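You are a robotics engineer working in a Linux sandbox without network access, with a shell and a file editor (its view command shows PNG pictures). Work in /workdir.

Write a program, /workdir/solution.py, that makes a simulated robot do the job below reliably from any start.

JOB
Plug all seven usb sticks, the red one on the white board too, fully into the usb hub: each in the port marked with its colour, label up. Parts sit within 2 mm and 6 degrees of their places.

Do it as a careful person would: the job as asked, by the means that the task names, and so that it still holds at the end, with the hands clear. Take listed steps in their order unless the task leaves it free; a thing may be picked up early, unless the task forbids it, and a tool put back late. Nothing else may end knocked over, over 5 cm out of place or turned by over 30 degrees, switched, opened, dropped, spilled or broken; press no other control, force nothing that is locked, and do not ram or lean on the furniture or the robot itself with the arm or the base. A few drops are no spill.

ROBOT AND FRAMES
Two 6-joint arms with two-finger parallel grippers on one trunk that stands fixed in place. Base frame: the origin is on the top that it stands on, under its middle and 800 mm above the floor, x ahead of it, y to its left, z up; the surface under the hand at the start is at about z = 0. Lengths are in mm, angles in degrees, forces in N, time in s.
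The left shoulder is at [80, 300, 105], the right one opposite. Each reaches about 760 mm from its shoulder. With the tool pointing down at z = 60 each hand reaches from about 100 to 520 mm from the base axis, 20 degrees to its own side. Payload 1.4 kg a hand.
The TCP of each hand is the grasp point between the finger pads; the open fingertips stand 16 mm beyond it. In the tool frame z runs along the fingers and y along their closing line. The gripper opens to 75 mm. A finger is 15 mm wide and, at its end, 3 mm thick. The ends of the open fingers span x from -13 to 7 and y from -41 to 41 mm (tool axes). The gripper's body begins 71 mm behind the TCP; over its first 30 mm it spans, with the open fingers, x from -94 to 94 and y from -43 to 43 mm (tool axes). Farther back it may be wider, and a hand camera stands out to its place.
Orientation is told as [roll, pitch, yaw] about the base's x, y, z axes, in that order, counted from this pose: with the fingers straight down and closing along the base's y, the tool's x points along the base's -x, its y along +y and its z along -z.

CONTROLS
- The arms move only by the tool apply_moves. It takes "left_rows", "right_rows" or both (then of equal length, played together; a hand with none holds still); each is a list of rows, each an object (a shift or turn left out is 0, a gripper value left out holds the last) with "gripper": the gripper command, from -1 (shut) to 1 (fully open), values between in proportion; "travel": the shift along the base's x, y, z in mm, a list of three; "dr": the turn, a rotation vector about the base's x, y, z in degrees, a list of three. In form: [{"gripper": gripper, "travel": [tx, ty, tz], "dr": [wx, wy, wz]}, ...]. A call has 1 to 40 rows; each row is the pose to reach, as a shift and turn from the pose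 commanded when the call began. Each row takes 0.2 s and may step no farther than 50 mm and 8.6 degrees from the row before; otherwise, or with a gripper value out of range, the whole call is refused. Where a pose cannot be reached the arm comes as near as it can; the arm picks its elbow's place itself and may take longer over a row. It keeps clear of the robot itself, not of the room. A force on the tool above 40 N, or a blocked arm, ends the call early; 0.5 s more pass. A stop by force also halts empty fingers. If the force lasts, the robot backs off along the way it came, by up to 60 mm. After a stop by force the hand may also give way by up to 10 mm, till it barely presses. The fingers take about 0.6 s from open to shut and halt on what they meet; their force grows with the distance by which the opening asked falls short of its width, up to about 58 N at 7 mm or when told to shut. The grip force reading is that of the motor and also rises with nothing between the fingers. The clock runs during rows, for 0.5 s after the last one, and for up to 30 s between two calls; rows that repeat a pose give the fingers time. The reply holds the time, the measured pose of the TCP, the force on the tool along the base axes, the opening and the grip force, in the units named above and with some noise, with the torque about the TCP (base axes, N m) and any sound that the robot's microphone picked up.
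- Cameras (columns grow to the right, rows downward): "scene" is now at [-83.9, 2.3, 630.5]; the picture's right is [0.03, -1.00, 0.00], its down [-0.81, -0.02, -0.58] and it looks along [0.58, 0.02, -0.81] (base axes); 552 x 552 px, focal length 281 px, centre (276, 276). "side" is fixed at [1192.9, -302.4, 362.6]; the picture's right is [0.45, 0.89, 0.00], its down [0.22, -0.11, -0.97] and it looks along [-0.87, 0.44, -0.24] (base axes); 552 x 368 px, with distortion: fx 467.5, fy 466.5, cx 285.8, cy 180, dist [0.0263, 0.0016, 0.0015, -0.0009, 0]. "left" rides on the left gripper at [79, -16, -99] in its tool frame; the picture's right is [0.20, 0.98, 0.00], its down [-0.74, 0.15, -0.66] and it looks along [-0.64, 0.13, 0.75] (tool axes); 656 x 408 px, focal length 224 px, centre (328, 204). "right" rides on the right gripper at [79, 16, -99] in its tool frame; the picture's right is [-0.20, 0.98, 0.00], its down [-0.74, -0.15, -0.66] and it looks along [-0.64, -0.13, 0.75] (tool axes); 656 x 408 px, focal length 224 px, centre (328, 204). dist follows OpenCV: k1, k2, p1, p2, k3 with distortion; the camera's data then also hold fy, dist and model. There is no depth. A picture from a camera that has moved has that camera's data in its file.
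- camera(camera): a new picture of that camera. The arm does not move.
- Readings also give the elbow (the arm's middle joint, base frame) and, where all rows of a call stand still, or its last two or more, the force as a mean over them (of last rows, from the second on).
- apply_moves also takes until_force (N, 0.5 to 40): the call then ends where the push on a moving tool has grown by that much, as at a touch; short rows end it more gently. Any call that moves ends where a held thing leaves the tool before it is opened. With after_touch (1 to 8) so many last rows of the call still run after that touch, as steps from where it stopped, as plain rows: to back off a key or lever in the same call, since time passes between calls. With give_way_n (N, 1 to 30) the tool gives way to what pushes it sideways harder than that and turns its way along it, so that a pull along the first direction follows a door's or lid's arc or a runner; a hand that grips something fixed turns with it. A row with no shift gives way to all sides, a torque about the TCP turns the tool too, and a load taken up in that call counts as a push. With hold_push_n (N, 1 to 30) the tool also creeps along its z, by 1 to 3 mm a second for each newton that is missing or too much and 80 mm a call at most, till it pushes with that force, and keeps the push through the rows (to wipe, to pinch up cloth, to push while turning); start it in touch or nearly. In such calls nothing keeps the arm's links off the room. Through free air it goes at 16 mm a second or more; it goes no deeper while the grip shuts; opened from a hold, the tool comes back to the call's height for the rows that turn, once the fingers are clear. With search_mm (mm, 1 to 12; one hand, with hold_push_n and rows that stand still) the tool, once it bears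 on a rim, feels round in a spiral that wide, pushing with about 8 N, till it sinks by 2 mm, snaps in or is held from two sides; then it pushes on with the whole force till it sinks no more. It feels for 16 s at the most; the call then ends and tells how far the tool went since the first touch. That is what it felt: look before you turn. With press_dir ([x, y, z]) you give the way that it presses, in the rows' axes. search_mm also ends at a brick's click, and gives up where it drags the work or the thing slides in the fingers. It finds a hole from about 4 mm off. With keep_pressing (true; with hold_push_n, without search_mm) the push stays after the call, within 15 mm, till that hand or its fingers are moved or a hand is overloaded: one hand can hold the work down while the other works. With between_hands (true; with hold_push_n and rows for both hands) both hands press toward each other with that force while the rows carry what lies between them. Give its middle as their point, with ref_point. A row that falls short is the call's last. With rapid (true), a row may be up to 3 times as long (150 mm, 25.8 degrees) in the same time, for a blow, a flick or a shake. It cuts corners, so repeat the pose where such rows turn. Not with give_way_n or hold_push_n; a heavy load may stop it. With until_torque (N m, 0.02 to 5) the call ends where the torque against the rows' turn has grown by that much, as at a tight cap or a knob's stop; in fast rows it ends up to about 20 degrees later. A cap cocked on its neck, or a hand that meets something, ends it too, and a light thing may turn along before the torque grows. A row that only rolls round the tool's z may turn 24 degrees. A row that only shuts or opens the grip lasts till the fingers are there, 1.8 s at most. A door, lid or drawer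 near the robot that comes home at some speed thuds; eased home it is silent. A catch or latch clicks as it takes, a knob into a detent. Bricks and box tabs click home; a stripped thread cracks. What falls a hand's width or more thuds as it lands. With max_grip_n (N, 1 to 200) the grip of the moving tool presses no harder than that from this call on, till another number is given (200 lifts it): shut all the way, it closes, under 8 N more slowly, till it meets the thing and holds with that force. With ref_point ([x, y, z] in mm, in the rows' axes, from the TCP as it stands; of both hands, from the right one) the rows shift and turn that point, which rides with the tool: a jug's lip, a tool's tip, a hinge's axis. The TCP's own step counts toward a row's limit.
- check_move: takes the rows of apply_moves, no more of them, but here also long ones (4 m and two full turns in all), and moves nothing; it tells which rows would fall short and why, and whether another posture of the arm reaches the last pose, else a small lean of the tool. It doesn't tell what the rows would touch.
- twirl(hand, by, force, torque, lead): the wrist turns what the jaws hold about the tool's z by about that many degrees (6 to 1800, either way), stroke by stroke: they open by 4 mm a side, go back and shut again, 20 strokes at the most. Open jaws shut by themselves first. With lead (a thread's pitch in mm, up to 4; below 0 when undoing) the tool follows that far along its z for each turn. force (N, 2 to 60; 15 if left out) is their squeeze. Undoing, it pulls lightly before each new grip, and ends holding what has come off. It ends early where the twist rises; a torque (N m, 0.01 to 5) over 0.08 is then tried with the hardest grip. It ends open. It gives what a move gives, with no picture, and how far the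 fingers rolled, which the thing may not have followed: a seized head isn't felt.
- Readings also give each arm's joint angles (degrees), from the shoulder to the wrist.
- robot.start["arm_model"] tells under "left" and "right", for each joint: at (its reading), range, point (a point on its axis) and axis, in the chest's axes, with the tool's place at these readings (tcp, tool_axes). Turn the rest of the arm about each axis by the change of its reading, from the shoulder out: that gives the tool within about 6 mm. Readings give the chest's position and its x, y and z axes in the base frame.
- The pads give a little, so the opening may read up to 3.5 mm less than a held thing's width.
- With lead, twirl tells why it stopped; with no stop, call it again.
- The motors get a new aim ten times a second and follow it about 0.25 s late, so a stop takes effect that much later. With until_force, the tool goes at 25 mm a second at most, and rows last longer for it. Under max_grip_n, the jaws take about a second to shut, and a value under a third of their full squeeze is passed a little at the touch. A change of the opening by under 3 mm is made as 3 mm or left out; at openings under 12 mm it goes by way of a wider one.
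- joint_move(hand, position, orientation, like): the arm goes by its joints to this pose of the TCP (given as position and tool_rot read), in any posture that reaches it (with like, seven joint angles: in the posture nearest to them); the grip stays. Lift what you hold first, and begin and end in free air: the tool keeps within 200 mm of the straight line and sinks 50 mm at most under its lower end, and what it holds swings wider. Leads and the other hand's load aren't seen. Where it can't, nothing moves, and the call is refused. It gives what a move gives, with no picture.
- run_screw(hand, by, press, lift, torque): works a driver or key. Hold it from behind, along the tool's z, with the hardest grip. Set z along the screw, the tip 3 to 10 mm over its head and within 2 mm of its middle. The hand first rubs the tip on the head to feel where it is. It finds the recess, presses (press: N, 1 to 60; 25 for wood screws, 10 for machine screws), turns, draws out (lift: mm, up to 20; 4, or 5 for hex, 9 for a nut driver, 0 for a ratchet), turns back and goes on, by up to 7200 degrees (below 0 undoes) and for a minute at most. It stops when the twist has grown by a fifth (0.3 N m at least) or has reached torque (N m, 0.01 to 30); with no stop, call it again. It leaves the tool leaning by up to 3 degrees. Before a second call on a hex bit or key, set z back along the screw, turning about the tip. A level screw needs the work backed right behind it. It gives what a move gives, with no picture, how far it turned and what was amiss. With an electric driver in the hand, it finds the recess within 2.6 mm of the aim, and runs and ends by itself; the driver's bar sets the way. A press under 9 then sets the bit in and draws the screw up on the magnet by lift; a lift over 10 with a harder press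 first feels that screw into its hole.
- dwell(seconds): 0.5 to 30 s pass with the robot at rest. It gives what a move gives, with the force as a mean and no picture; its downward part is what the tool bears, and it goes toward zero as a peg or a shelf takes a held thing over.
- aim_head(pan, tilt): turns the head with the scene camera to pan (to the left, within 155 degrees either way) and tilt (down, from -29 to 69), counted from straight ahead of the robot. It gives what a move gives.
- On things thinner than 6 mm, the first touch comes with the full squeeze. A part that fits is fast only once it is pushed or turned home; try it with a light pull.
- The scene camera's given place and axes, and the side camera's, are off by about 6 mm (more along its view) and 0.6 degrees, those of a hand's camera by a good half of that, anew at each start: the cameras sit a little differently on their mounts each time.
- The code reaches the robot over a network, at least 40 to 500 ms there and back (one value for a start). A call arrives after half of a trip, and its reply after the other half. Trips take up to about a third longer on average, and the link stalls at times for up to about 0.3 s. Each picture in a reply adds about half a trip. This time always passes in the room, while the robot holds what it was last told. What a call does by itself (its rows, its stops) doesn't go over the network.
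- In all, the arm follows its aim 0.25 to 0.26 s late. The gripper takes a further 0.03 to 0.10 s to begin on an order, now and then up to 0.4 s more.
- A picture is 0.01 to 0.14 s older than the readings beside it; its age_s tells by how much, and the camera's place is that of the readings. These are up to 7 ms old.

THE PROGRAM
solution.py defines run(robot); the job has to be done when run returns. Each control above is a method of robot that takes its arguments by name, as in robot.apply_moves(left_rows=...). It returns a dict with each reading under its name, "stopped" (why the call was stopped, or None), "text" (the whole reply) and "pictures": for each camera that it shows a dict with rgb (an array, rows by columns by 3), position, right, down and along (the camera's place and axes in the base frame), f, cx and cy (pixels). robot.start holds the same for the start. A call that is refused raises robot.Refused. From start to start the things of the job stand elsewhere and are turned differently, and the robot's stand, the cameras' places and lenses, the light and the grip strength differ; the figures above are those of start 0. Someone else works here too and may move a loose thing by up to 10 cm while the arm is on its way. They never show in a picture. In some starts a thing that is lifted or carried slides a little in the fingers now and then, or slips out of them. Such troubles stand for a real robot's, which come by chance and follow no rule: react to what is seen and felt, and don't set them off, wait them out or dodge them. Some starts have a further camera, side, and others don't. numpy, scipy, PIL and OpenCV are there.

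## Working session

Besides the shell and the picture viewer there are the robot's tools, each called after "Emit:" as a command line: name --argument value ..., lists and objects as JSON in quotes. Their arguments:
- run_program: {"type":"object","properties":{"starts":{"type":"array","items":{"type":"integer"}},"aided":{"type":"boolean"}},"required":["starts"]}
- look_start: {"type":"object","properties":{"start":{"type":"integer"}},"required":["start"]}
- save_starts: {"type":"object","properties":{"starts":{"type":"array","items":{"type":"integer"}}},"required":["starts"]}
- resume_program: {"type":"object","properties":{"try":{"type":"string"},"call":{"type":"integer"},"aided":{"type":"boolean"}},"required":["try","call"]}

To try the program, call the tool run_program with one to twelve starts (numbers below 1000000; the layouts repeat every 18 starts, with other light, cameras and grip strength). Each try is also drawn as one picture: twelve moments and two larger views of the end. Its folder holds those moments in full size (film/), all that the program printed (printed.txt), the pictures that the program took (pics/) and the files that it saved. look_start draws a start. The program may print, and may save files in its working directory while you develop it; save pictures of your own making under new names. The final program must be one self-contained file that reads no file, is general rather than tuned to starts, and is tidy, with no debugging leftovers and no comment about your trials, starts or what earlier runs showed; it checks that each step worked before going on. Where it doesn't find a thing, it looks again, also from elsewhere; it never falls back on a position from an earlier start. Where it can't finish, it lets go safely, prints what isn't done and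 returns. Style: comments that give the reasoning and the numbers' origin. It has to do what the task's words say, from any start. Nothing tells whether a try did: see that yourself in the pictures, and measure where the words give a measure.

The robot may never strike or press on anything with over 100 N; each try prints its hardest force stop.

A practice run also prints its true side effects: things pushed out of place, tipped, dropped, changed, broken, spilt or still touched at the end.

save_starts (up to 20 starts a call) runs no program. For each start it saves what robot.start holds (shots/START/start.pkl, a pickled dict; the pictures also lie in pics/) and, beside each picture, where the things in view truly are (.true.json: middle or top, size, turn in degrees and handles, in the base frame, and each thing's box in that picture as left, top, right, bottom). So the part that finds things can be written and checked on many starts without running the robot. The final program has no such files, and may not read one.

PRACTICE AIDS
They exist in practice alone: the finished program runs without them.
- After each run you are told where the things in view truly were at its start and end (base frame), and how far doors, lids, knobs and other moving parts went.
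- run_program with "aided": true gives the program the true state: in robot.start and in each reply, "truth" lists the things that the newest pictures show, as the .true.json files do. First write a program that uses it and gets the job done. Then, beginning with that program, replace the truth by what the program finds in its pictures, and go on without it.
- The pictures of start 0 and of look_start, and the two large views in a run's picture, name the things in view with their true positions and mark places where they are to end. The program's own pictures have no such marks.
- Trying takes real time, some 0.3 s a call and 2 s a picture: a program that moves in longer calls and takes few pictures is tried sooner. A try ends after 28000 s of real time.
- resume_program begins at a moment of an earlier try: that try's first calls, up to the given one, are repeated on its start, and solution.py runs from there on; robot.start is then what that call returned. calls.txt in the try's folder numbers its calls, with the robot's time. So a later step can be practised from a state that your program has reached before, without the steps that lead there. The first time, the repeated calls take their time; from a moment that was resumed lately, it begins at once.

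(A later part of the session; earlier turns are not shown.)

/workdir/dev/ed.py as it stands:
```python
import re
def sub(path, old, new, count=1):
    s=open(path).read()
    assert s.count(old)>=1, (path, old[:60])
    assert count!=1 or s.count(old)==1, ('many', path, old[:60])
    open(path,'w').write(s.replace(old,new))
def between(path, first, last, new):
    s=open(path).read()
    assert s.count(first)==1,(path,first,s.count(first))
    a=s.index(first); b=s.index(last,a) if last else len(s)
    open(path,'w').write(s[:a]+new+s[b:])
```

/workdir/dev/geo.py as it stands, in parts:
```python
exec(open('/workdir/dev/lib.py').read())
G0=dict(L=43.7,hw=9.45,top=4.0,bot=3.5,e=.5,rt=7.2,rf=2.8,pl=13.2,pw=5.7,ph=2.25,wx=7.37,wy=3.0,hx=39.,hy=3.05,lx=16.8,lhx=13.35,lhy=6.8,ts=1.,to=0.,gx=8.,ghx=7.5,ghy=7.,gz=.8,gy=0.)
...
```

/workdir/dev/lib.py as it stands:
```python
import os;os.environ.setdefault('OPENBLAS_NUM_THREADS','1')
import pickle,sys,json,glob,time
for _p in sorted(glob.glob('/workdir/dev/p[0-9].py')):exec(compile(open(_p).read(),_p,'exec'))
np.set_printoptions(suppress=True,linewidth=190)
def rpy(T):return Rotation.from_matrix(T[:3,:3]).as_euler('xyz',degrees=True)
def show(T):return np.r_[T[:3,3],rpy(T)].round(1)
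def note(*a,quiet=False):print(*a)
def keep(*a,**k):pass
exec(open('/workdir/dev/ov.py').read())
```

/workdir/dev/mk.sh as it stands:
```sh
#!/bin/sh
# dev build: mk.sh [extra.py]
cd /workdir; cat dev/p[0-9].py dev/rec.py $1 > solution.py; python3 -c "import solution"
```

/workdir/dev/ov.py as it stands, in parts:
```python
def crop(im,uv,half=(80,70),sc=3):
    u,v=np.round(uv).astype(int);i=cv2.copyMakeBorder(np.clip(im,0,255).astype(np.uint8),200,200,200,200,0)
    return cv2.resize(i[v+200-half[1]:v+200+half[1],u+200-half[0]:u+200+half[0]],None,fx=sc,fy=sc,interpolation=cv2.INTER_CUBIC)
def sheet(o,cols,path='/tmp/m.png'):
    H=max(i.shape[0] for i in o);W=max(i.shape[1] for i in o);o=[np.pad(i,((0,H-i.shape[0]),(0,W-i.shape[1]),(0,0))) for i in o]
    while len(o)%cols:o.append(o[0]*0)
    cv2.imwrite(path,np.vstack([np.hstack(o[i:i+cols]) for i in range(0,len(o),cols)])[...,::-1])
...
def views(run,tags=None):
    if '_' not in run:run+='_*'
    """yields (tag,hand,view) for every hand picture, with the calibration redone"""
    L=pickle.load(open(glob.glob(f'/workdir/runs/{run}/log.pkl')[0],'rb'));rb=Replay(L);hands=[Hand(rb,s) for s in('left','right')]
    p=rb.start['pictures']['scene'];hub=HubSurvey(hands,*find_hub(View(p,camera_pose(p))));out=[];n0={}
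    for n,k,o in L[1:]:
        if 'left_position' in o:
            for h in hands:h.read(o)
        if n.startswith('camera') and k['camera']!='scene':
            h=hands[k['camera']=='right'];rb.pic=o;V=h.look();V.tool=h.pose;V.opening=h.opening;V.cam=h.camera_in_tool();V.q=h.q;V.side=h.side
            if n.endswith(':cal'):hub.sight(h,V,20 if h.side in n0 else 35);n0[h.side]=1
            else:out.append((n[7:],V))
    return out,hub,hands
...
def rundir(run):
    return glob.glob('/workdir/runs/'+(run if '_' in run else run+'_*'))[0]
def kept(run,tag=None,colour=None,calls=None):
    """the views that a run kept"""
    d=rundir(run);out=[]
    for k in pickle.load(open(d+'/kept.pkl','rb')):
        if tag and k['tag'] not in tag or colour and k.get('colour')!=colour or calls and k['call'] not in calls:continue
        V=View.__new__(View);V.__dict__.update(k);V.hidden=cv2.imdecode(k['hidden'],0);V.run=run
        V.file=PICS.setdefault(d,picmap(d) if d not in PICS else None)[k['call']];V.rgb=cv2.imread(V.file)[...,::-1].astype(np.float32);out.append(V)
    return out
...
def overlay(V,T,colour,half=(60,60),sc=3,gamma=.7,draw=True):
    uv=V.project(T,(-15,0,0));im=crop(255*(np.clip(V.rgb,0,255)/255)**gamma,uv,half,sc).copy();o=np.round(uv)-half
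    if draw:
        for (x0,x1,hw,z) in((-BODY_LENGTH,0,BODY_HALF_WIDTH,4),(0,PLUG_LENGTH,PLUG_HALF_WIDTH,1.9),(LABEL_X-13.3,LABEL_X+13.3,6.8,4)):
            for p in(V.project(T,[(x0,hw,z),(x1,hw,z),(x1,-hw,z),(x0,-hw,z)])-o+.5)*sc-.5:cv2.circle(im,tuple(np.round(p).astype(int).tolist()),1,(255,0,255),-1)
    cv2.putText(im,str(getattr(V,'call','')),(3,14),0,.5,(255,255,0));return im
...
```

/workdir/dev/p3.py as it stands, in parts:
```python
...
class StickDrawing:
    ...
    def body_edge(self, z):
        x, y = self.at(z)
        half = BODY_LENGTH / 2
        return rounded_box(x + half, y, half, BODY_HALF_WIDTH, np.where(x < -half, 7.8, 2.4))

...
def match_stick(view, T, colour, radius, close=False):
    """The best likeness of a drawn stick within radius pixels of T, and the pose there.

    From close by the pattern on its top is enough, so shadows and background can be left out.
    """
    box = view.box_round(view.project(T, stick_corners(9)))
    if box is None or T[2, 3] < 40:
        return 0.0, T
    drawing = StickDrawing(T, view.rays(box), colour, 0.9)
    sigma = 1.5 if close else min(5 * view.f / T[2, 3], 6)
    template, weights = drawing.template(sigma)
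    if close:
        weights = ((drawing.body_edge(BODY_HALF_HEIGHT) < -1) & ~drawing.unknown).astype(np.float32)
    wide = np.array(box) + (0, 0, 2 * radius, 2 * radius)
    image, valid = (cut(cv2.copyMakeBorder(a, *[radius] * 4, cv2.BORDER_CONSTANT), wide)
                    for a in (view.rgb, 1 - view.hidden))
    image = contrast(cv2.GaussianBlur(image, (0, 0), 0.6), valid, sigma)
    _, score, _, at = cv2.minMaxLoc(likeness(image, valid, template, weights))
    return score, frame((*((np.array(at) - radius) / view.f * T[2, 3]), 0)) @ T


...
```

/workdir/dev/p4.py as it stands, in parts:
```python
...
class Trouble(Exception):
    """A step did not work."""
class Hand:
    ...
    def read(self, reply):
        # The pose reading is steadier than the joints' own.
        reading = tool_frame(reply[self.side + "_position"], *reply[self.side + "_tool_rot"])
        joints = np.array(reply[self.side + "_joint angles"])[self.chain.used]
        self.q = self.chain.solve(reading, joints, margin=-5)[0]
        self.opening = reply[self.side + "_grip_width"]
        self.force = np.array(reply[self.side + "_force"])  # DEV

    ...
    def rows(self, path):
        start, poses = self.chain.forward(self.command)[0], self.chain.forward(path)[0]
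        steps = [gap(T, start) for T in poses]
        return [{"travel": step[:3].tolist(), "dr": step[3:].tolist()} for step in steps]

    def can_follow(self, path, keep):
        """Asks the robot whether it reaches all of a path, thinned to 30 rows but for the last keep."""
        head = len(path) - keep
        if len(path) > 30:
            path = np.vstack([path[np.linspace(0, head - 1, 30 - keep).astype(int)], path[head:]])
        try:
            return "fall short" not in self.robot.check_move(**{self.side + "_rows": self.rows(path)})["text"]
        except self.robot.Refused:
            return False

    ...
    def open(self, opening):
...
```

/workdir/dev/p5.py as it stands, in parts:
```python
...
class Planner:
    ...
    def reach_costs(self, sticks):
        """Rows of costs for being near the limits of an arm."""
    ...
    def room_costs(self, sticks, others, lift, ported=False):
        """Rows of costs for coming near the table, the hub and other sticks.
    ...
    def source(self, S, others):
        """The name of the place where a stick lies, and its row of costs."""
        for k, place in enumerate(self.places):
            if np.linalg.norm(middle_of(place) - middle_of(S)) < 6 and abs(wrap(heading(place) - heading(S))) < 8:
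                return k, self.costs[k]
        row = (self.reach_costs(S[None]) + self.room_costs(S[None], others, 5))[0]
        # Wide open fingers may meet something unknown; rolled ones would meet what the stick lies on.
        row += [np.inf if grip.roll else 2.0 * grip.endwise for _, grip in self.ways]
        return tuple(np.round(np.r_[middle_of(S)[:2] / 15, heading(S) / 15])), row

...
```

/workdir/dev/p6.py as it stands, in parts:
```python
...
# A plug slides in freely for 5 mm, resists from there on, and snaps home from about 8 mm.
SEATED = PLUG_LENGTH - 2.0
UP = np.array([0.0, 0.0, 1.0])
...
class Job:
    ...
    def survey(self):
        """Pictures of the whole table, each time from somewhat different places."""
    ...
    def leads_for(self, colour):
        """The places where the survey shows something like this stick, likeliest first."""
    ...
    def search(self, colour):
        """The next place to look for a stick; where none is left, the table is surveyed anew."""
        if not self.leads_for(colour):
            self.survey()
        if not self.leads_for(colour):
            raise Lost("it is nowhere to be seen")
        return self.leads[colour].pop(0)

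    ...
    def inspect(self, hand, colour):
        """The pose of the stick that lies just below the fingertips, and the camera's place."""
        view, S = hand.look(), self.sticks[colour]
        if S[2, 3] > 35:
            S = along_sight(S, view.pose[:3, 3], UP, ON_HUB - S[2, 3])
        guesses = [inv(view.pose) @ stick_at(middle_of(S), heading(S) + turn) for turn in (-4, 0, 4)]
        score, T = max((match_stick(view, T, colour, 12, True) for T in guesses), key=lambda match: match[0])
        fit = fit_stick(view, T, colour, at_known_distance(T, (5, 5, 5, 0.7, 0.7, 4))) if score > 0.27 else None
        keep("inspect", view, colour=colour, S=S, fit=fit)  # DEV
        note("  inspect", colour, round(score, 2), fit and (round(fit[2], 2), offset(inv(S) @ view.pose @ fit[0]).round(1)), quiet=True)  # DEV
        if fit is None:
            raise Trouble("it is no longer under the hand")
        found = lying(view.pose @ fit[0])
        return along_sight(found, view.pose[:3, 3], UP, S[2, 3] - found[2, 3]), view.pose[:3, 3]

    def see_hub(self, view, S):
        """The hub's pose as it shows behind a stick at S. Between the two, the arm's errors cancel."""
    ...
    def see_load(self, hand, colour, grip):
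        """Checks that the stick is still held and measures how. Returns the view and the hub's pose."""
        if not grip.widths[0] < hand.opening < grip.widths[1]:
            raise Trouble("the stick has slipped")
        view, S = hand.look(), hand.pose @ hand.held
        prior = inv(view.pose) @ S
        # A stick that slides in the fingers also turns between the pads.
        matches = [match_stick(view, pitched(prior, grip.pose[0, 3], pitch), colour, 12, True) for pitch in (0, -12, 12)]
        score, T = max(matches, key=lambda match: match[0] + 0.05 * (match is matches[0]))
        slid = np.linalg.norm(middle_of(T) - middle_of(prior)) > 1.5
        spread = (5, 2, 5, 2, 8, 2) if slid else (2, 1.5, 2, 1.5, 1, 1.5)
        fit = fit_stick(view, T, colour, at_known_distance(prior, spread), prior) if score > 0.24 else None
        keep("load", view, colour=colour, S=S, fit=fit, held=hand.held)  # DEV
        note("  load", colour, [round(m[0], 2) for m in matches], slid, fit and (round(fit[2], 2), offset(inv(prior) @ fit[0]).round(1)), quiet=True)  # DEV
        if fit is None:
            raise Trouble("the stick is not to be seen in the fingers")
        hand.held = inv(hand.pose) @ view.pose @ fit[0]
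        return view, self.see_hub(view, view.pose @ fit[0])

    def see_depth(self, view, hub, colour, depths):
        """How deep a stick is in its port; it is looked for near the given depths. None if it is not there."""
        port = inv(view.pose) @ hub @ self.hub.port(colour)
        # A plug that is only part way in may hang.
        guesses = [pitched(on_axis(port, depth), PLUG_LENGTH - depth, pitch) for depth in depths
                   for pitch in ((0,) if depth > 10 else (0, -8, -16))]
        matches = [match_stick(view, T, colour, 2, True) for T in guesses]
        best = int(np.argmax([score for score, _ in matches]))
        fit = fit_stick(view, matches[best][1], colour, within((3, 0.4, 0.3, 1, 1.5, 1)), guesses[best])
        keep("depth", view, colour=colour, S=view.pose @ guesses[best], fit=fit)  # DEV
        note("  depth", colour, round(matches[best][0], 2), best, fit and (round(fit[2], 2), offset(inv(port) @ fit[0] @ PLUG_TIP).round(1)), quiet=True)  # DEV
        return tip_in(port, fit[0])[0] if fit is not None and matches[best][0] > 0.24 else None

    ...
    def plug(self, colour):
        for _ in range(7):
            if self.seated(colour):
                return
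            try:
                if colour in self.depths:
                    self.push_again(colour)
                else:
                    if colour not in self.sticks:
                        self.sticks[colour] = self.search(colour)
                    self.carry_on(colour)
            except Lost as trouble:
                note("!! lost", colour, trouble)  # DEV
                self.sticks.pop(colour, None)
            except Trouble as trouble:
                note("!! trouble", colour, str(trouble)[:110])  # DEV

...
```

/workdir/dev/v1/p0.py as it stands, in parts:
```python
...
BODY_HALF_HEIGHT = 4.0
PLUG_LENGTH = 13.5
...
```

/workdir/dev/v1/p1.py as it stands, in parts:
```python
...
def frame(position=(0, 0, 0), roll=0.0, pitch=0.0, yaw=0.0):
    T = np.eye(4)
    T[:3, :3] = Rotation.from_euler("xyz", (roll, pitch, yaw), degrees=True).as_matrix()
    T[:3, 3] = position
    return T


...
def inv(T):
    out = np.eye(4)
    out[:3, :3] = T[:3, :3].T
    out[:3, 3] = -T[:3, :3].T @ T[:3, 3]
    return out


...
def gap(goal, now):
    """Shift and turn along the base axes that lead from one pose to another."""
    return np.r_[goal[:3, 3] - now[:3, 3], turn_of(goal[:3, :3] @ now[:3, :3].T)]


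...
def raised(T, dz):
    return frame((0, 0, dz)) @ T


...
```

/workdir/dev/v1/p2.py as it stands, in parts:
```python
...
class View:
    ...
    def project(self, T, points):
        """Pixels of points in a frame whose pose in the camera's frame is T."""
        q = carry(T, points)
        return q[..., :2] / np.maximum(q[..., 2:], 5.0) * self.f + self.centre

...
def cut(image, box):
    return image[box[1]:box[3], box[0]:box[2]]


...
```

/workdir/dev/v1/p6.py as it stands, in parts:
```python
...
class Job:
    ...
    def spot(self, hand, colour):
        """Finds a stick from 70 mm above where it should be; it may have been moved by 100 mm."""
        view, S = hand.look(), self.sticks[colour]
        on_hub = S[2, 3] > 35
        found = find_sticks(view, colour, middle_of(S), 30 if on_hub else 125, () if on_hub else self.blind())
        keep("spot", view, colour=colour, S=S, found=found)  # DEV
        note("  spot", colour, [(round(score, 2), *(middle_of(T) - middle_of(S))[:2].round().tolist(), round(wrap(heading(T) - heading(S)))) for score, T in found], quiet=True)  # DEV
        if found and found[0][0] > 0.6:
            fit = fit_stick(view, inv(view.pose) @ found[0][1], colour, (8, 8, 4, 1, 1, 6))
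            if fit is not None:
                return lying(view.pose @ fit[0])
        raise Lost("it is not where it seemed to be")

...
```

```bash
cd /workdir; awk '$1<250' runs/018_start0/notes.txt | grep -v -e "hub left" -e "hub right" -e leads | cut -c1-170 | sed 's/  */ /g' | head -120
```

```text
 17 42 cal left 7 [ 0.3 0. -1.4 -1.1 1.4 1.4 -0.7 -4.4 5.7 -0.8 0.1 0.1 0.1 0.2 0.7] [265.1 129.6 -0.1] 19
 34 90 cal right 7 [-0.7 0.6 -2. 0.1 0.3 -0.3 -1.7 0.7 -0.6 -0.3 0.3 0.1 0.1 0.3 0.8] [264.3 128.9 -0.4] 47
 62 178 plan [('left', (0, -8, 0), 'white')]
 64 215 spot white 0.76 [-1. 0. 1.] -3 ((0.98), (0.41), 'white')
 64 215 plan [('left', (0, -8, 0), 'white')]
 64 215 white left (0, -8, 0) to white
 67 220 inspect white 0.79 ((0.54), ([ 0.2, 0.4, 0.5, 0.3, -0.4, 0.8]))
 68 224 ground 5 -0.3 z 5.8 [-0.2 -0.4 3.3]
 73 232 grasp [-0.3 -0.4 -0.2 0.1 -0.1 -0.1] 18.7 [ 0. -0.9 0.8]
 77 240 load white [0.68, 0.2, 0.23] False ((0.61), ([-0.3, 0. , -0.5, -0.4, 1. , -0.3]))
 77 240 hub (1.9, ([ 0.2, -0.3, 0.8]), ([ 0.2, -0.3, -0.1]))
 81 247 load white [0.65, 0.2, 0.25] False ((0.68), ([ 0.1, 0.2, 0.2, -1.1, -0.4, 0.2]))
 81 247 hub (1.4, ([ 0.5, -0.4, 1. ]), ([ 0.1, -0.2, -0.2]))
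 81 247 touch white [ 1.1 5. -0. ] [-0. 4.7 0.8 -1.7 -0. 0.7] grip [-1.6 -0.1 0.4 -2. 1.1 -0. ] [-2.8 1.3 -1. ]
 83 256 load white [0.65, 0.23, 0.24] False ((0.69), ([ 0. , -0.1, 0. , -1.5, -0.1, 0.1]))
 83 256 hub (1.3, ([1. , 0.1, 1. ]), ([-0. , -0.2, 0.1]))
 83 256 swept white [ 3.5 0.2 -0.1] [ 3. -0.4 -0.1] [-0.5 -1.9 -0.7]
 85 260 hub (1.7, ([ 4.5, -0.5, 1.4]), ([-0.2, -0.9, 0.3]))
 85 260 depth white 0.63 9 ((0.7), ([12.6, -0.2, -0.4, -0.3, 1.6, 0.2]))
 85 260 pushed white 23 16.1 12.6 [-14.6 1.3 -7.9]
 89 267 hub (1.9, ([ 0.1, -0.3, 0.5]), ([ 0.1, -0.2, -0.1]))
 89 267 depth white 0.74 9 ((0.58), ([11.9, -0.2, -0.2, 0.6, 1.3, -0. ]))
 89 267 white in 11.9 left
 89 267 blocked red left (0, -8, 0)
 89 267 blocked red left (0, -18, 0)
 89 267 plan [('left', (-90, -42, 0), [-105.0, 0.0]), ('left', (0, 6, 0), 'red')]
 92 278 spot red 0.75 [-10. -1. -1.] 0 ((-0.0), (0.36), 'red')
 92 278 plan [('left', (-90, -42, 0), [-105.0, 0.0]), ('left', (0, 6, 0), 'red')]
 92 278 red left (-90, -42, 0) to 12
 94 281 inspect red 0.71 ((0.4), ([-0.2, 0.3, 0.6, 0. , -0.7, 1.2]))
 95 284 ground 5 -1.0 z 8.3 [-4.5 -0.6 -0.8]
 100 292 grasp [-0.7 0.9 0. -0.4 -0.6 -0.1] 55.8 [-2.9 -0.4 0.1]
 105 304 load red [0.5, 0.18, 0.25] True ((0.7), ([ 1.6, 0.5, 0.4, 0.6, -0.9, 1.3]))
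 105 304 hub None
 106 307 set [-1.2 0.7 0.8 -0. 0.1 -0. ] [ 0.1 1. -0.7]
 108 310 plan [('left', (0, 6, 0), 'red')]
 110 316 spot red 0.77 [ 1. 5. -1.] -6 ((-0.0), (0.49), 'red')
 110 316 plan [('left', (0, 6, 0), 'red')]
 110 316 red left (0, 6, 0) to red
 112 319 inspect red 0.78 ((0.54), ([-0.5, 1.2, -0.4, 0.3, 0.9, 0.6]))
 116 327 grasp [-0.6 -0.6 0.1 0. -0.3 0.2] 18.3 [-0.3 -0.5 0.5]
 120 335 load red [0.57, 0.47, 0.51] False ((0.47), ([ 0.2, -0.1, -0.3, 0.4, 1.4, 0.2]))
 120 335 hub (1.7, ([0.2, 0.2, 0.7]), ([ 0.1, -0.1, 0. ]))
 124 342 load red [0.53, 0.45, 0.46] False ((0.53), ([-0. , -0.4, -0.1, -0.8, 0.1, -1.1]))
 124 342 hub (1.0, ([1.6, 0.9, 0.6]), ([ 0.3, -0.5, 0.1]))
 124 342 touch red [0.3 3.3 0.2] [-0. 3.2 0.4 -1.6 0.9 -1.2] grip [-0.8 -0.5 0. -0.7 2.1 -0.9] [-2.7 -0.2 -0.1]
 126 351 load red [0.48, 0.46, 0.39] False ((0.59), ([-0. , 0.1, 0. , -0.7, -0.1, 0.2]))
 126 351 hub (1.0, ([1.7, 0.7, 0.6]), ([ 0.2, -0.5, 0. ]))
 126 351 swept red [ 3.8 -1. -0.2] [ 3.7 -0.6 -0.1] [-1. -1.1 -1.5]
 128 355 hub (1.0, ([5.5, 0.8, 0.8]), ([ 0.1, -1.4, 0.2]))
 128 355 depth red 0.46 9 ((0.57), ([12.6, -0.5, -0.4, -0.1, 1.6, 0.1]))
 128 355 pushed red 23 15.9 12.6 [-15.8 -0.6 -7.2]
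 132 362 hub (1.1, ([-0.2, 1.6, 0.6]), ([ 0.4, -0.1, 0. ]))
 132 362 depth red 0.74 9 ((0.58), ([12.2, -0.3, -0.3, 0.2, 0.6, 0.6]))
 132 362 red in 12.2 left
 132 362 plan [('right', (180, -8, 0), [-151.0, -120.0]), ('left', (0, -8, 0), 'green')]
 136 376 spot green 0.89 [ 1. 1. -1.] 0 ((1.13), (0.23), 'green')
 136 376 plan [('right', (180, -8, 0), [-151.0, -120.0]), ('left', (0, -8, 0), 'green')]
 136 376 green right (180, -8, 0) to 8
 138 379 inspect green 0.9 ((0.28), ([-0.1, -0.1, 0.3, -0.3, -1.1, 0.1]))
 139 382 ground 5 -1.3 z 4.0 [-0.4 1.3 1.8]
 144 390 grasp [ 0.8 -0.4 -0.4 -0.1 0.1 0.1] 18.3 [0.2 0.7 1.9]
 150 404 load green [0.47, 0.29, 0.28] False ((0.7), ([ 0.1, 0. , -0.3, -0.7, 0.8, 0.6]))
 150 404 hub (0.6, ([-0.3, -0.7, -0.6]), ([ 0.2, 0. , -0. ]))
 151 407 set [-0.7 -0.7 0.7 0. 0. -0.2] [0.6 0.8 1. ]
 153 410 plan [('left', (0, -8, 0), 'green')]
 157 424 spot green 0.8 [ 2. -2. 1.] 0 ((2.09), (0.34), 'green')
 157 424 plan [('left', (0, -8, 0), 'green')]
 157 424 green left (0, -8, 0) to green
 161 431 inspect green 0.86 ((0.38), ([ 0. , -0.3, -0.1, -0.3, 0.2, -0. ]))
 165 439 grasp [-0.5 -0.1 0.7 -0.1 -0.2 0.2] 18.3 [-0.4 -0.5 -0.8]
 170 450 load green [0.45, 0.3, 0.34] False ((0.55), ([ 0.2, 0.5, 0.3, 0.1, -0.3, 1.7]))
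 170 450 hub (2.3, ([-0.2, -1. , 0.6]), ([-0. , -0.1, -0.2]))
 174 457 load green [0.44, 0.26, 0.3] False ((0.52), ([ 0.1, -0.1, 0.2, -0.5, -0.4, -0.8]))
 174 457 hub (1.3, ([ 1. , -0.2, 0.8]), ([ 0. , -0.3, 0.2]))
 174 457 touch green [ 0.1 5.3 -0.2] [-0. 5.2 0. -0.5 0.1 -1. ] grip [-0.6 0.3 1.3 -0.6 -0.4 0.8] [-3.9 0.5 -1. ]
 176 466 load green [0.45, 0.28, 0.32] False ((0.49), ([-0. , -0. , 0.1, 0.5, -0.1, -0.3]))
 176 466 hub (1.6, ([ 1.1, -0.4, 0.7]), ([ 0.1, -0.3, 0.1]))
 176 466 swept green [ 3.9 -0.1 0.7] [3.9 0.1 0.9] [-2.2 -0.1 -1.2]
 177 471 !! push stopped in row 14 (left hand): the arm was blocked; the commanded pose is now the measured one
 178 471 hub (1.6, ([ 0.6, -0.4, 0.3]), ([-0.1, -0.1, 0.1]))
 178 471 depth green 0.4 9 ((0.46), ([12.2, 0.2, 0.1, 0.2, 0.9, -0.2]))
 178 471 pushed green 23 10.3 12.2 [ 0.6 -0.9 -1.6]
 182 477 hub (2.0, ([ 0.3, -0.3, 0.7]), ([ 0.1, -0.2, -0.1]))
 182 477 depth green 0.82 9 ((0.4), ([11.6, 0.2, 0.1, 0.5, 0.5, 0.2]))
 182 477 green in 11.6 left
 183 484 ?? off left [-4.3 0.8 0.1 -0.3 1.2 -0.5]
 183 484 plan [('right', (0, -8, 0), 'orange')]
 185 490 spot orange 0.84 [-2. -3. 1.] 0 ((1.4), (0.27), 'orange')
 185 490 plan [('right', (0, -8, 0), 'orange')]
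 185 490 orange right (0, -8, 0) to orange
 188 496 inspect orange 0.8 ((0.24), ([ 0.3, 0.2, 0.3, -0.2, 0.2, -0. ]))
 189 499 ground 5 1.7 z 0.7 [-1.1 -0.9 3.3]
 194 506 grasp [ 0.4 0.3 -0.3 0. 0.2 0.2] 18.7 [0.7 0.3 1.7]
 198 517 load orange [0.37, 0.26, 0.29] False ((0.4), ([ 0.4, 0.4, 0.3, -0.1, 0.2, 0.6]))
 198 517 hub (1.6, ([-0.3, 1.4, 0.4]), ([0.3, 0.2, 0.1]))
 203 526 load orange [0.39, 0.26, 0.28] False ((0.51), ([ 0.2, -0.1, 0.4, 0.3, -1. , -0.5]))
 203 526 hub (1.6, ([ 1.9, 0.3, -0.1]), ([ 0.3, -0. , -0.1]))
 203 526 touch orange [0.9 5.8 1.5] [-0. 6. 2.4 0.7 -0.6 -0.3] grip [ 0.1 0.5 1.5 0.3 -0.8 0.1] [-1.2 1.1 0.7]
 205 535 load orange [0.33, 0.23, 0.25] False ((0.46), ([-0.1, -0. , -0.2, -0.1, 0.5, -0.1]))
 205 535 hub (1.3, ([ 1.4, 0.2, -0. ]), ([ 0.1, 0. , -0.2]))
 205 535 swept orange [ 3.6 -0.4 1.3] [ 4. -0.3 0.9] [-3.9 -4.1 -2.6]
 207 539 hub (1.9, ([ 8.1, -1.9, -0.1]), ([ 0.2, -0.8, -0.9]))
 207 539 depth orange 0.23 9 ((0.5), ([14.1, -0.6, -0.1, 0.4, 1.3, -0.6]))
 207 539 pushed orange 23 18.4 0 [-16.4 4.4 -2.1]
 209 543 hub (1.6, ([ 9.6, -2.6, -0.8]), ([ 0. , -0.9, -1.1]))
 209 543 depth orange 0.21 9 ((0.51), ([14.7, -0.6, -0.2, 0.3, 1.5, -0.6]))
 209 543 pushed orange 28 20.0 0 [-20.1 5.7 -0.6]
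 213 550 hub (1.5, ([-0.8, 0.5, -0.5]), ([0.1, 0.1, 0.2]))
 213 550 depth orange 0.86 9 ((0.4), ([12.5, -0.3, -0.1, 0.2, 0.7, 0.3]))
 213 550 orange in 12.5 right
 214 559 plan [('left', (0, -8, 0), 'black')]
 216 566 spot black 0.82 [ 0. -1. -0.] 0 ((3.55), (0.25), 'black')
 216 566 blocked 13 left (180, -8, 0)
 216 566 blocked 19 left (0, -8, 0)
 216 566 blocked 20 left (0, -8, 0)
 216 566 blocked 25 left (180, -8, 0)
 216 566 blocked 26 left (180, -8, 0)
 216 566 blocked 31 left (0, -8, 0)
 216 566 blocked 32 left (0, -8, 0)
```

View /workdir/runs/018_start0/film.png

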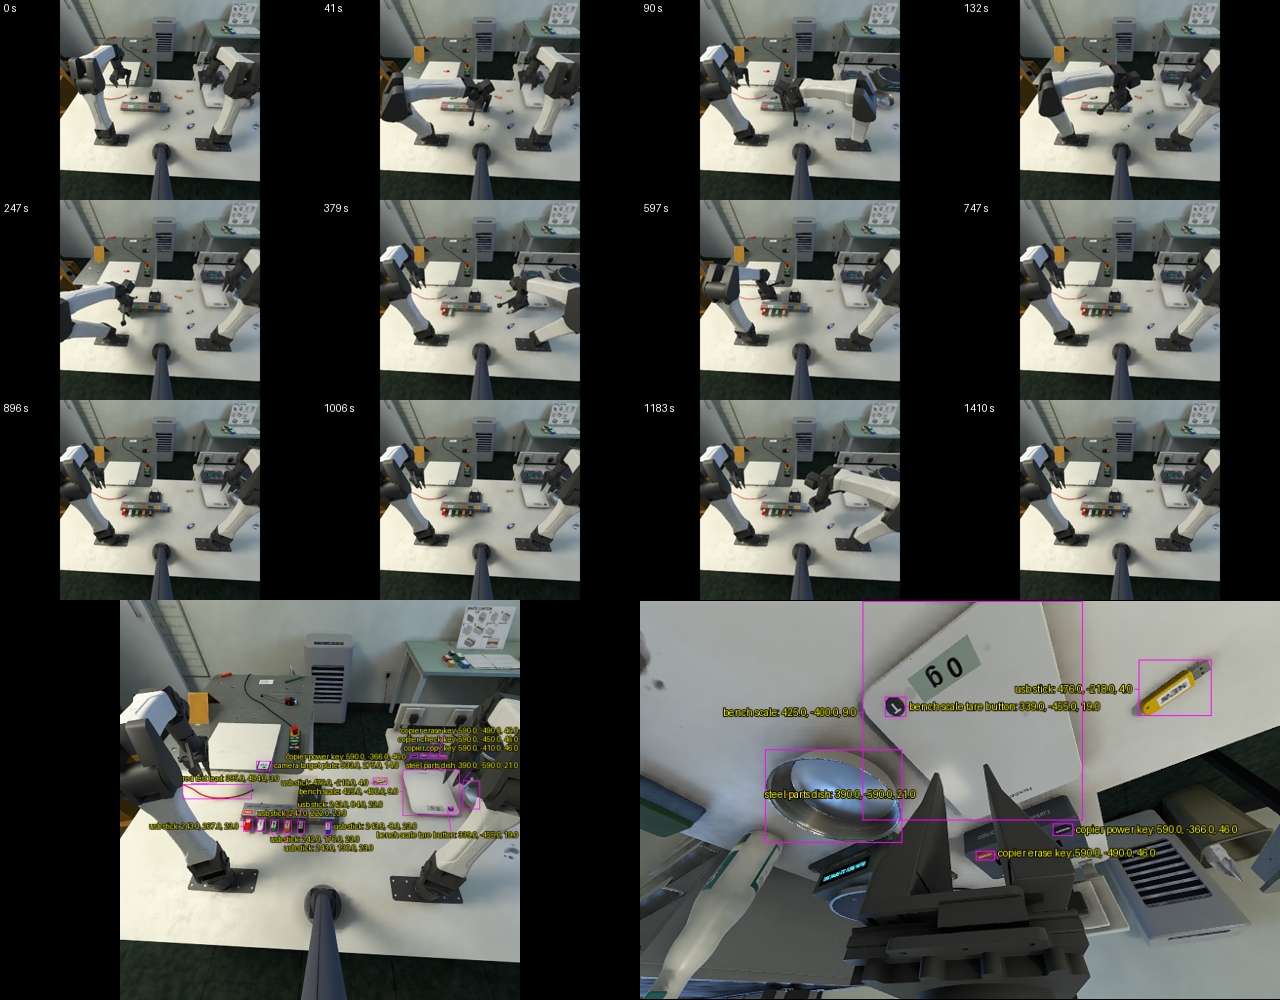

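```bash
cd /workdir; awk '$1>=216 && $1<283' runs/018_start0/notes.txt | grep -v -e "hub (" -e "load" | cut -c1-170 | sed 's/  */ /g' | awk '/blocked/{s=s" "$4":"substr($5,1,1)$6$7$8;next}{if(s)print "BLOCKED",s;s="";print}' | cut -c1-900 | head -40; grep leads runs/018_start0/notes.txt | head -8 | cut -c1-150
cat > /tmp/a.py <<'E'
exec(open('/workdir/dev/lib.py').read())
L=pickle.load(open(rundir('018')+'/log.pkl','rb'))
import collections,re
c=collections.Counter()
for i,(n,k,o) in enumerate(L):
    if n=='check_move' and 'fall short' in o['text'] and o['call']<283:
        s=list(k)[0];c[o['call'],s]+=1
        if c[o['call'],s]<=2:print(o['call'],s,len(k[s]),o['text'][:330].replace('\n',' / '))
print(c)
E
python3 /tmp/a.py
```

```text
 216 566 spot black 0.82 [ 0. -1. -0.] 0 ((3.55), (0.25), 'black')
BLOCKED  13:l(180,-8,0) 19:l(0,-8,0) 20:l(0,-8,0) 25:l(180,-8,0) 26:l(180,-8,0) 31:l(0,-8,0) 32:l(0,-8,0) 37:l(180,-8,0) 38:l(180,-8,0) 44:l(0,-8,0) 50:l(180,-8,0) 56:l(0,-8,0) 62:l(180,-8,0) 68:l(0,-8,0) 74:l(180,-8,0) 80:l(0,-8,0) 86:l(180,-8,0) 92:l(0,-8,0) 98:l(180,-8,0) 99:l(180,-8,0) 104:l(0,-8,0) 105:l(0,-8,0) 111:l(180,-8,0) 117:l(0,-8,0) 93:l(0,-8,0) 43:l(0,-8,0) 14:l(180,-8,0) 7:l(0,-8,0) 110:l(180,-8,0) 87:l(180,-8,0) 1:l(180,-8,0) 49:l(180,-8,0)
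 216 566 plan [('left', (0, 6, 0), 'black')]
 219 586 spot black 0.85 [-1. -0. -0.] 3 ((2.15), (0.23), 'black')
 219 586 plan [('left', (0, 6, 0), 'black')]
 219 586 black left (0, 6, 0) to black
 222 591 inspect black 0.87 ((0.32), ([ 0.4, -0.2, 0.3, 0.9, 0.1, -0.4]))
 223 594 ground 5 2.0 z 3.4 [-2.1 2.9 5.7]
 228 602 grasp [ 0.4 -0.3 -0.3 0.2 0.3 -0. ] 18.3 [-0.7 0.1 1. ]
 236 620 touch black [0.9 1.9 0.5] [-0.1 1.6 1.4 -0.2 1. -1. ] grip [-0.4 -0. 0.9 -0.1 0.4 0. ] [-3. 0.7 -0.5]
 238 629 swept black [ 3.9 -0.7 0.8] [ 4. -0.4 0.5] [-2.9 1. -1.3]
 240 633 depth black 0.53 9 ((0.42), ([13.3, -0.2, 0.3, 0.1, -0. , -0.4]))
 240 633 pushed black 23 15.7 13.3 [-12.6 -4.6 -3.4]
 244 640 depth black 0.92 9 ((0.36), ([12.4, 0.1, 0.2, 0.7, 0.8, 0.4]))
 244 640 black in 12.4 left
 245 647 plan [('right', (0, -8, 0), 'yellow')]
 249 659 spot yellow 0.79 [ 2. -8. 0.] 0 ((1.39), (0.31), 'yellow')
 249 659 !! lost yellow there is no way to take it to its port
 278 747 leads yellow [(0.74, 476.0, -219.0, 111), (0.0, 255.0, 126.0, 9), (0.0, 401.0, 310.0, -60)]
 278 747 plan [('right', (0, -8, 0), 'yellow')]
 282 771 spot yellow 0.79 [ 2. -7. 0.] -6 ((1.21), (0.31), 'yellow')
 282 771 !! lost yellow there is no way to take it to its port
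  62   178 leads red [(0.21, 679.0, 354.0, 90), (0.01, 359.0, 390.0, 105), (0.0, 405.0, -128.0, 75)]
  62   178 leads white [(0.6, 157.0, -23.0, -66), (0.22, 654.0, -182.0, -90), (0.15, 21.0, -212.0, 96)]
  62   178 leads green [(1.19, 272.0, -197.0, 120), (0.06, 696.0, 159.0, 96), (0.01, 600.0, -110.0, -96)]
  62   178 leads orange [(1.53, 405.0, -120.0, 75), (0.19, 466.0, -224.0, 105), (0.01, 385.0, -168.0, -99)]
  62   178 leads black [(1.06, 383.0, 229.0, 105), (0.35, 274.0, -199.0, 120), (0.14, 599.0, -202.0, -84)]
  62   178 leads yellow [(0.88, 476.0, -218.0, 111), (0.2, 405.0, -120.0, 75), (0.04, 394.0, -162.0, -105)]
  62   178 leads blue [(0.85, 171.0, -188.0, -54), (0.01, 607.0, 22.0, -81), (0.01, 608.0, -151.0, -90)]
 278   747 leads yellow [(0.74, 476.0, -219.0, 111), (0.0, 255.0, 126.0, 9), (0.0, 401.0, 310.0, -60)]
89 left_rows 29 left hand would fall short: row 24, 25, 26 (row 24: the arm would meet the robot's body; short by 7.0 mm and 0.0 degrees; another posture of the arm reaches the last pose)
89 left_rows 28 left hand would fall short: row 23, 24, 25 (row 23: the arm would meet the robot's body; short by 6.0 mm and 0.0 degrees; another posture of the arm reaches the last pose)
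182 right_rows 30 right hand would fall short: row 17, 18, 19, 20, 21, 22, 23, 24, 25, 26, 27, 28, 29, 30 (row 17: the arm would meet the other arm; short by 3.0 mm and 0.0 degrees; no clear posture reaches the last pose from here; it does with the tool turned by [3.0, 15.0, 2.0] degrees about the base axes)
182 right_rows 30 right hand would fall short: row 18, 19, 20, 21, 22, 23, 24, 25, 26, 27, 28, 29, 30 (row 18: the arm would meet the other arm; short by 5.0 mm and 0.0 degrees; no clear posture reaches the last pose from here; it does with the tool turned by [3.0, 15.0, 2.0] degrees about the base axes)
213 left_rows 24 left hand would fall short: row 7, 8, 9, 10, 11, 12, 13, 14, 15, 16, 17, 18, 19, 20, 21, 22, 23, 24 (row 7: the arm would meet the other arm; short by 6.0 mm and 0.0 degrees; no clear posture reaches the last pose from here)
213 left_rows 24 left hand would fall short: row 8, 9, 10, 11, 12, 13, 14, 15, 16, 17, 18, 19, 20, 21, 22, 23, 24 (row 8: the arm would meet the other arm; short by 37.0 mm and 2.0 degrees; no clear posture reaches the last pose from here)
216 left_rows 30 left hand would fall short: row 18 (row 18: joint 6 at its end (1 is at the shoulder); short by 4.0 mm and 195.0 degrees; another posture of the arm reaches the last pose)
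216 left_rows 30 left hand would fall short: row 18 (row 18: joint 6 at its end (1 is at the shoulder); short by 4.0 mm and 195.0 degrees; another posture of the arm reaches the last pose)
244 right_rows 26 right hand would fall short: row 14, 15, 16, 17, 18, 19, 20, 21, 22, 23, 24, 25, 26 (row 14: the arm would meet the other arm; short by 6.0 mm and 0.0 degrees; no clear posture reaches the last pose from here; it does with the tool turned by [21.0, 16.0, 14.0] degrees about the base axes)
244 right_rows 26 right hand would fall short: row 14, 15, 16, 17, 18, 19, 20, 21, 22, 23, 24, 25, 26 (row 14: the arm would meet the other arm; short by 20.0 mm and 1.0 degrees; no clear posture reaches the last pose from here; it does with the tool turned by [21.0, 16.0, 14.0] degrees about the base axes)
Counter({(216, 'left_rows'): 64, (89, 'left_rows'): 4, (182, 'right_rows'): 2, (213, 'left_rows'): 2, (244, 'right_rows'): 2})
```

```bash
cd /workdir; cat > /tmp/a.py <<'E'
exec(open('/workdir/dev/lib.py').read())
o=[]
for V in kept('018',('load','depth'),calls=(81,124,174,203,207,213,236,105)):
    if V.fit is None: continue
    im=overlay(V,V.fit[0],V.colour,half=(50,55),sc=3)
    hid=crop(np.dstack([V.hidden*255]*3),V.project(V.fit[0],(-15,0,0)),(50,55),3)[...,0]>128
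    e=cv2.morphologyEx(hid.astype(np.uint8),cv2.MORPH_GRADIENT,np.ones((2,2)))>0;im[e]=(0,255,255)
    o.append(im)
sheet(o,4)
E
python3 /tmp/a.py
```

```text
(no output)
```

View /tmp/m.png

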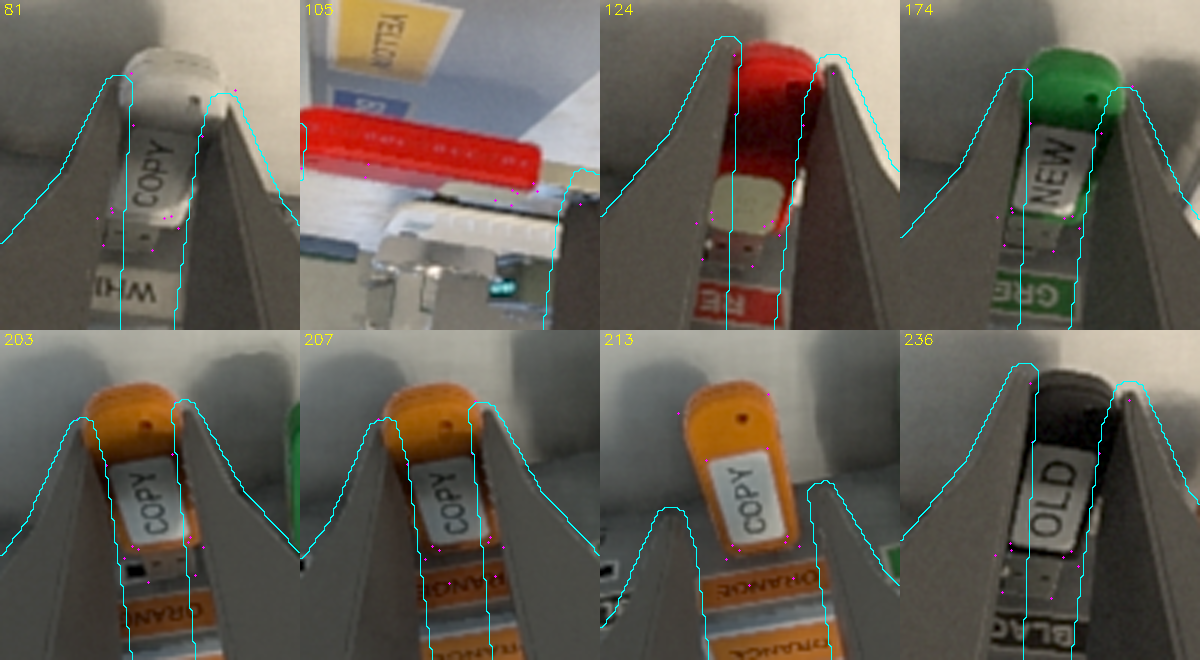

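```bash
cd /workdir; cat > /tmp/a.py <<'E'
exec(open('/workdir/dev/ed.py').read())
p3,p4,p5,p6=['/workdir/dev/p%d.py'%k for k in (3,4,5,6)]
sub(p3,"""        weights = ((drawing.body_edge(BODY_HALF_HEIGHT) < -1) & ~drawing.unknown).astype(np.float32)
""","""        top = (drawing.body_edge(BODY_HALF_HEIGHT) < -1) & ~drawing.unknown
        weights = top * np.where(cut(view.hidden, box), 0.2, 1).astype(np.float32)
""")
sub(p4,"""        steps = [gap(T, start) for T in poses]
        return""","""        steps = [gap(T, start) for T in poses]
        # A turn past 180 degrees must be told as such, not as a smaller one the other way round.
        for last, step in zip(steps, steps[1:]):
            if np.linalg.norm(step[3:] - last[3:]) > 180:
                step[3:] *= 1 - 360 / np.linalg.norm(step[3:])
        return""")
sub(p5,"""        row = (self.reach_costs(S[None]) + self.room_costs(S[None], others, 5))[0]
""","""        # Far from the hub an arm's heights can be 10 mm off; no stick lies below the table.
        level = raised(S, max(0, BODY_HALF_HEIGHT - S[2, 3]))
        row = (self.reach_costs(S[None]) + self.room_costs(level[None], others, 5))[0]
""")
sub(p6,"SEATED = PLUG_LENGTH - 2.0","SEATED = 11.2")
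E
python3 /tmp/a.py; cat > /tmp/a.py <<'E'
exec(open('/workdir/dev/lib.py').read())
for run,tags in(('018',('load','depth','inspect')),):
  for V in kept(run,tags):
    if V.fit is None: continue
    T=V.fit[0];s=match_stick(V,T,V.colour,12,True)[0]
    # wrong places: shifted along the stick by 6 and 10 mm, small radius
    w=[match_stick(V,T@frame((x,0,0)),V.colour,1,True)[0] for x in(-12,-8,-4,4,8,12)]
    print(V.tag[0]+V.colour[:3],V.call,'%.2f/%.2f'%(s,max(w)),end=' | ')
E
python3 /tmp/a.py
```

```text
iwhi 67 0.79/0.25 | lwhi 77 0.65/0.16 | lwhi 81 0.59/0.19 | lwhi 83 0.65/0.21 | dwhi 85 0.56/0.16 | dwhi 89 0.67/0.24 | ired 94 0.73/0.49 | lred 105 0.51/0.47 | ired 112 0.78/0.38 | lred 120 0.79/0.34 | lred 124 0.73/0.32 | lred 126 0.70/0.33 | dred 128 0.70/0.32 | dred 132 0.72/0.36 | igre 138 0.93/0.56 | lgre 150 0.68/0.23 | igre 161 0.89/0.50 | lgre 170 0.67/0.40 | lgre 174 0.65/0.27 | lgre 176 0.66/0.32 | dgre 178 0.62/0.42 | dgre 182 0.87/0.46 | iora 188 0.88/0.47 | lora 198 0.55/0.31 | lora 203 0.51/0.21 | lora 205 0.51/0.23 | dora 207 0.44/0.27 | dora 209 0.43/0.28 | dora 213 0.88/0.46 | ibla 222 0.90/0.59 | lbla 232 0.79/0.45 | lbla 236 0.79/0.40 | lbla 238 0.80/0.39 | dbla 240 0.73/0.38 | dbla 244 0.93/0.55 | iblu 451 0.91/0.55 | lblu 461 0.73/0.35 | lblu 465 0.72/0.33 | lblu 467 0.70/0.34 | dblu 469 0.62/0.34 | dblu 473 0.92/0.53 | 
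```

```bash
cd /workdir; cat > /tmp/a.py <<'E'
exec(open('/workdir/dev/ed.py').read())
p3,p4,p5,p6=['/workdir/dev/p%d.py'%k for k in (3,4,5,6)]
sub(p6,"if score > 0.27 else None","if score > 0.38 else None")
sub(p6,"prior) if score > 0.24 else None","prior) if score > 0.3 else None")
sub(p6,"matches[best][0] > 0.24","matches[best][0] > 0.3")
sub(p6,'''        if fit is None:
            raise Trouble("the stick is not to be seen in the fingers")
        hand.held = inv(hand.pose) @ view.pose @ fit[0]
        return view, self.see_hub(view, view.pose @ fit[0])''','''        if fit is not None:
            hand.held = inv(hand.pose) @ view.pose @ fit[0]
        return view, self.see_hub(view, hand.pose @ hand.held)''')
sub(p6,"for _ in range(7):\n            if self.seated","for _ in range(7):\n            if self.seated")
sub(p6,'''        if not self.leads_for(colour):
            self.survey()
''','''        if not self.leads_for(colour) and self.surveys < 4:
            self.survey()
''')
E
python3 /tmp/a.py; dev/mk.sh
```

```text
(no output)
```

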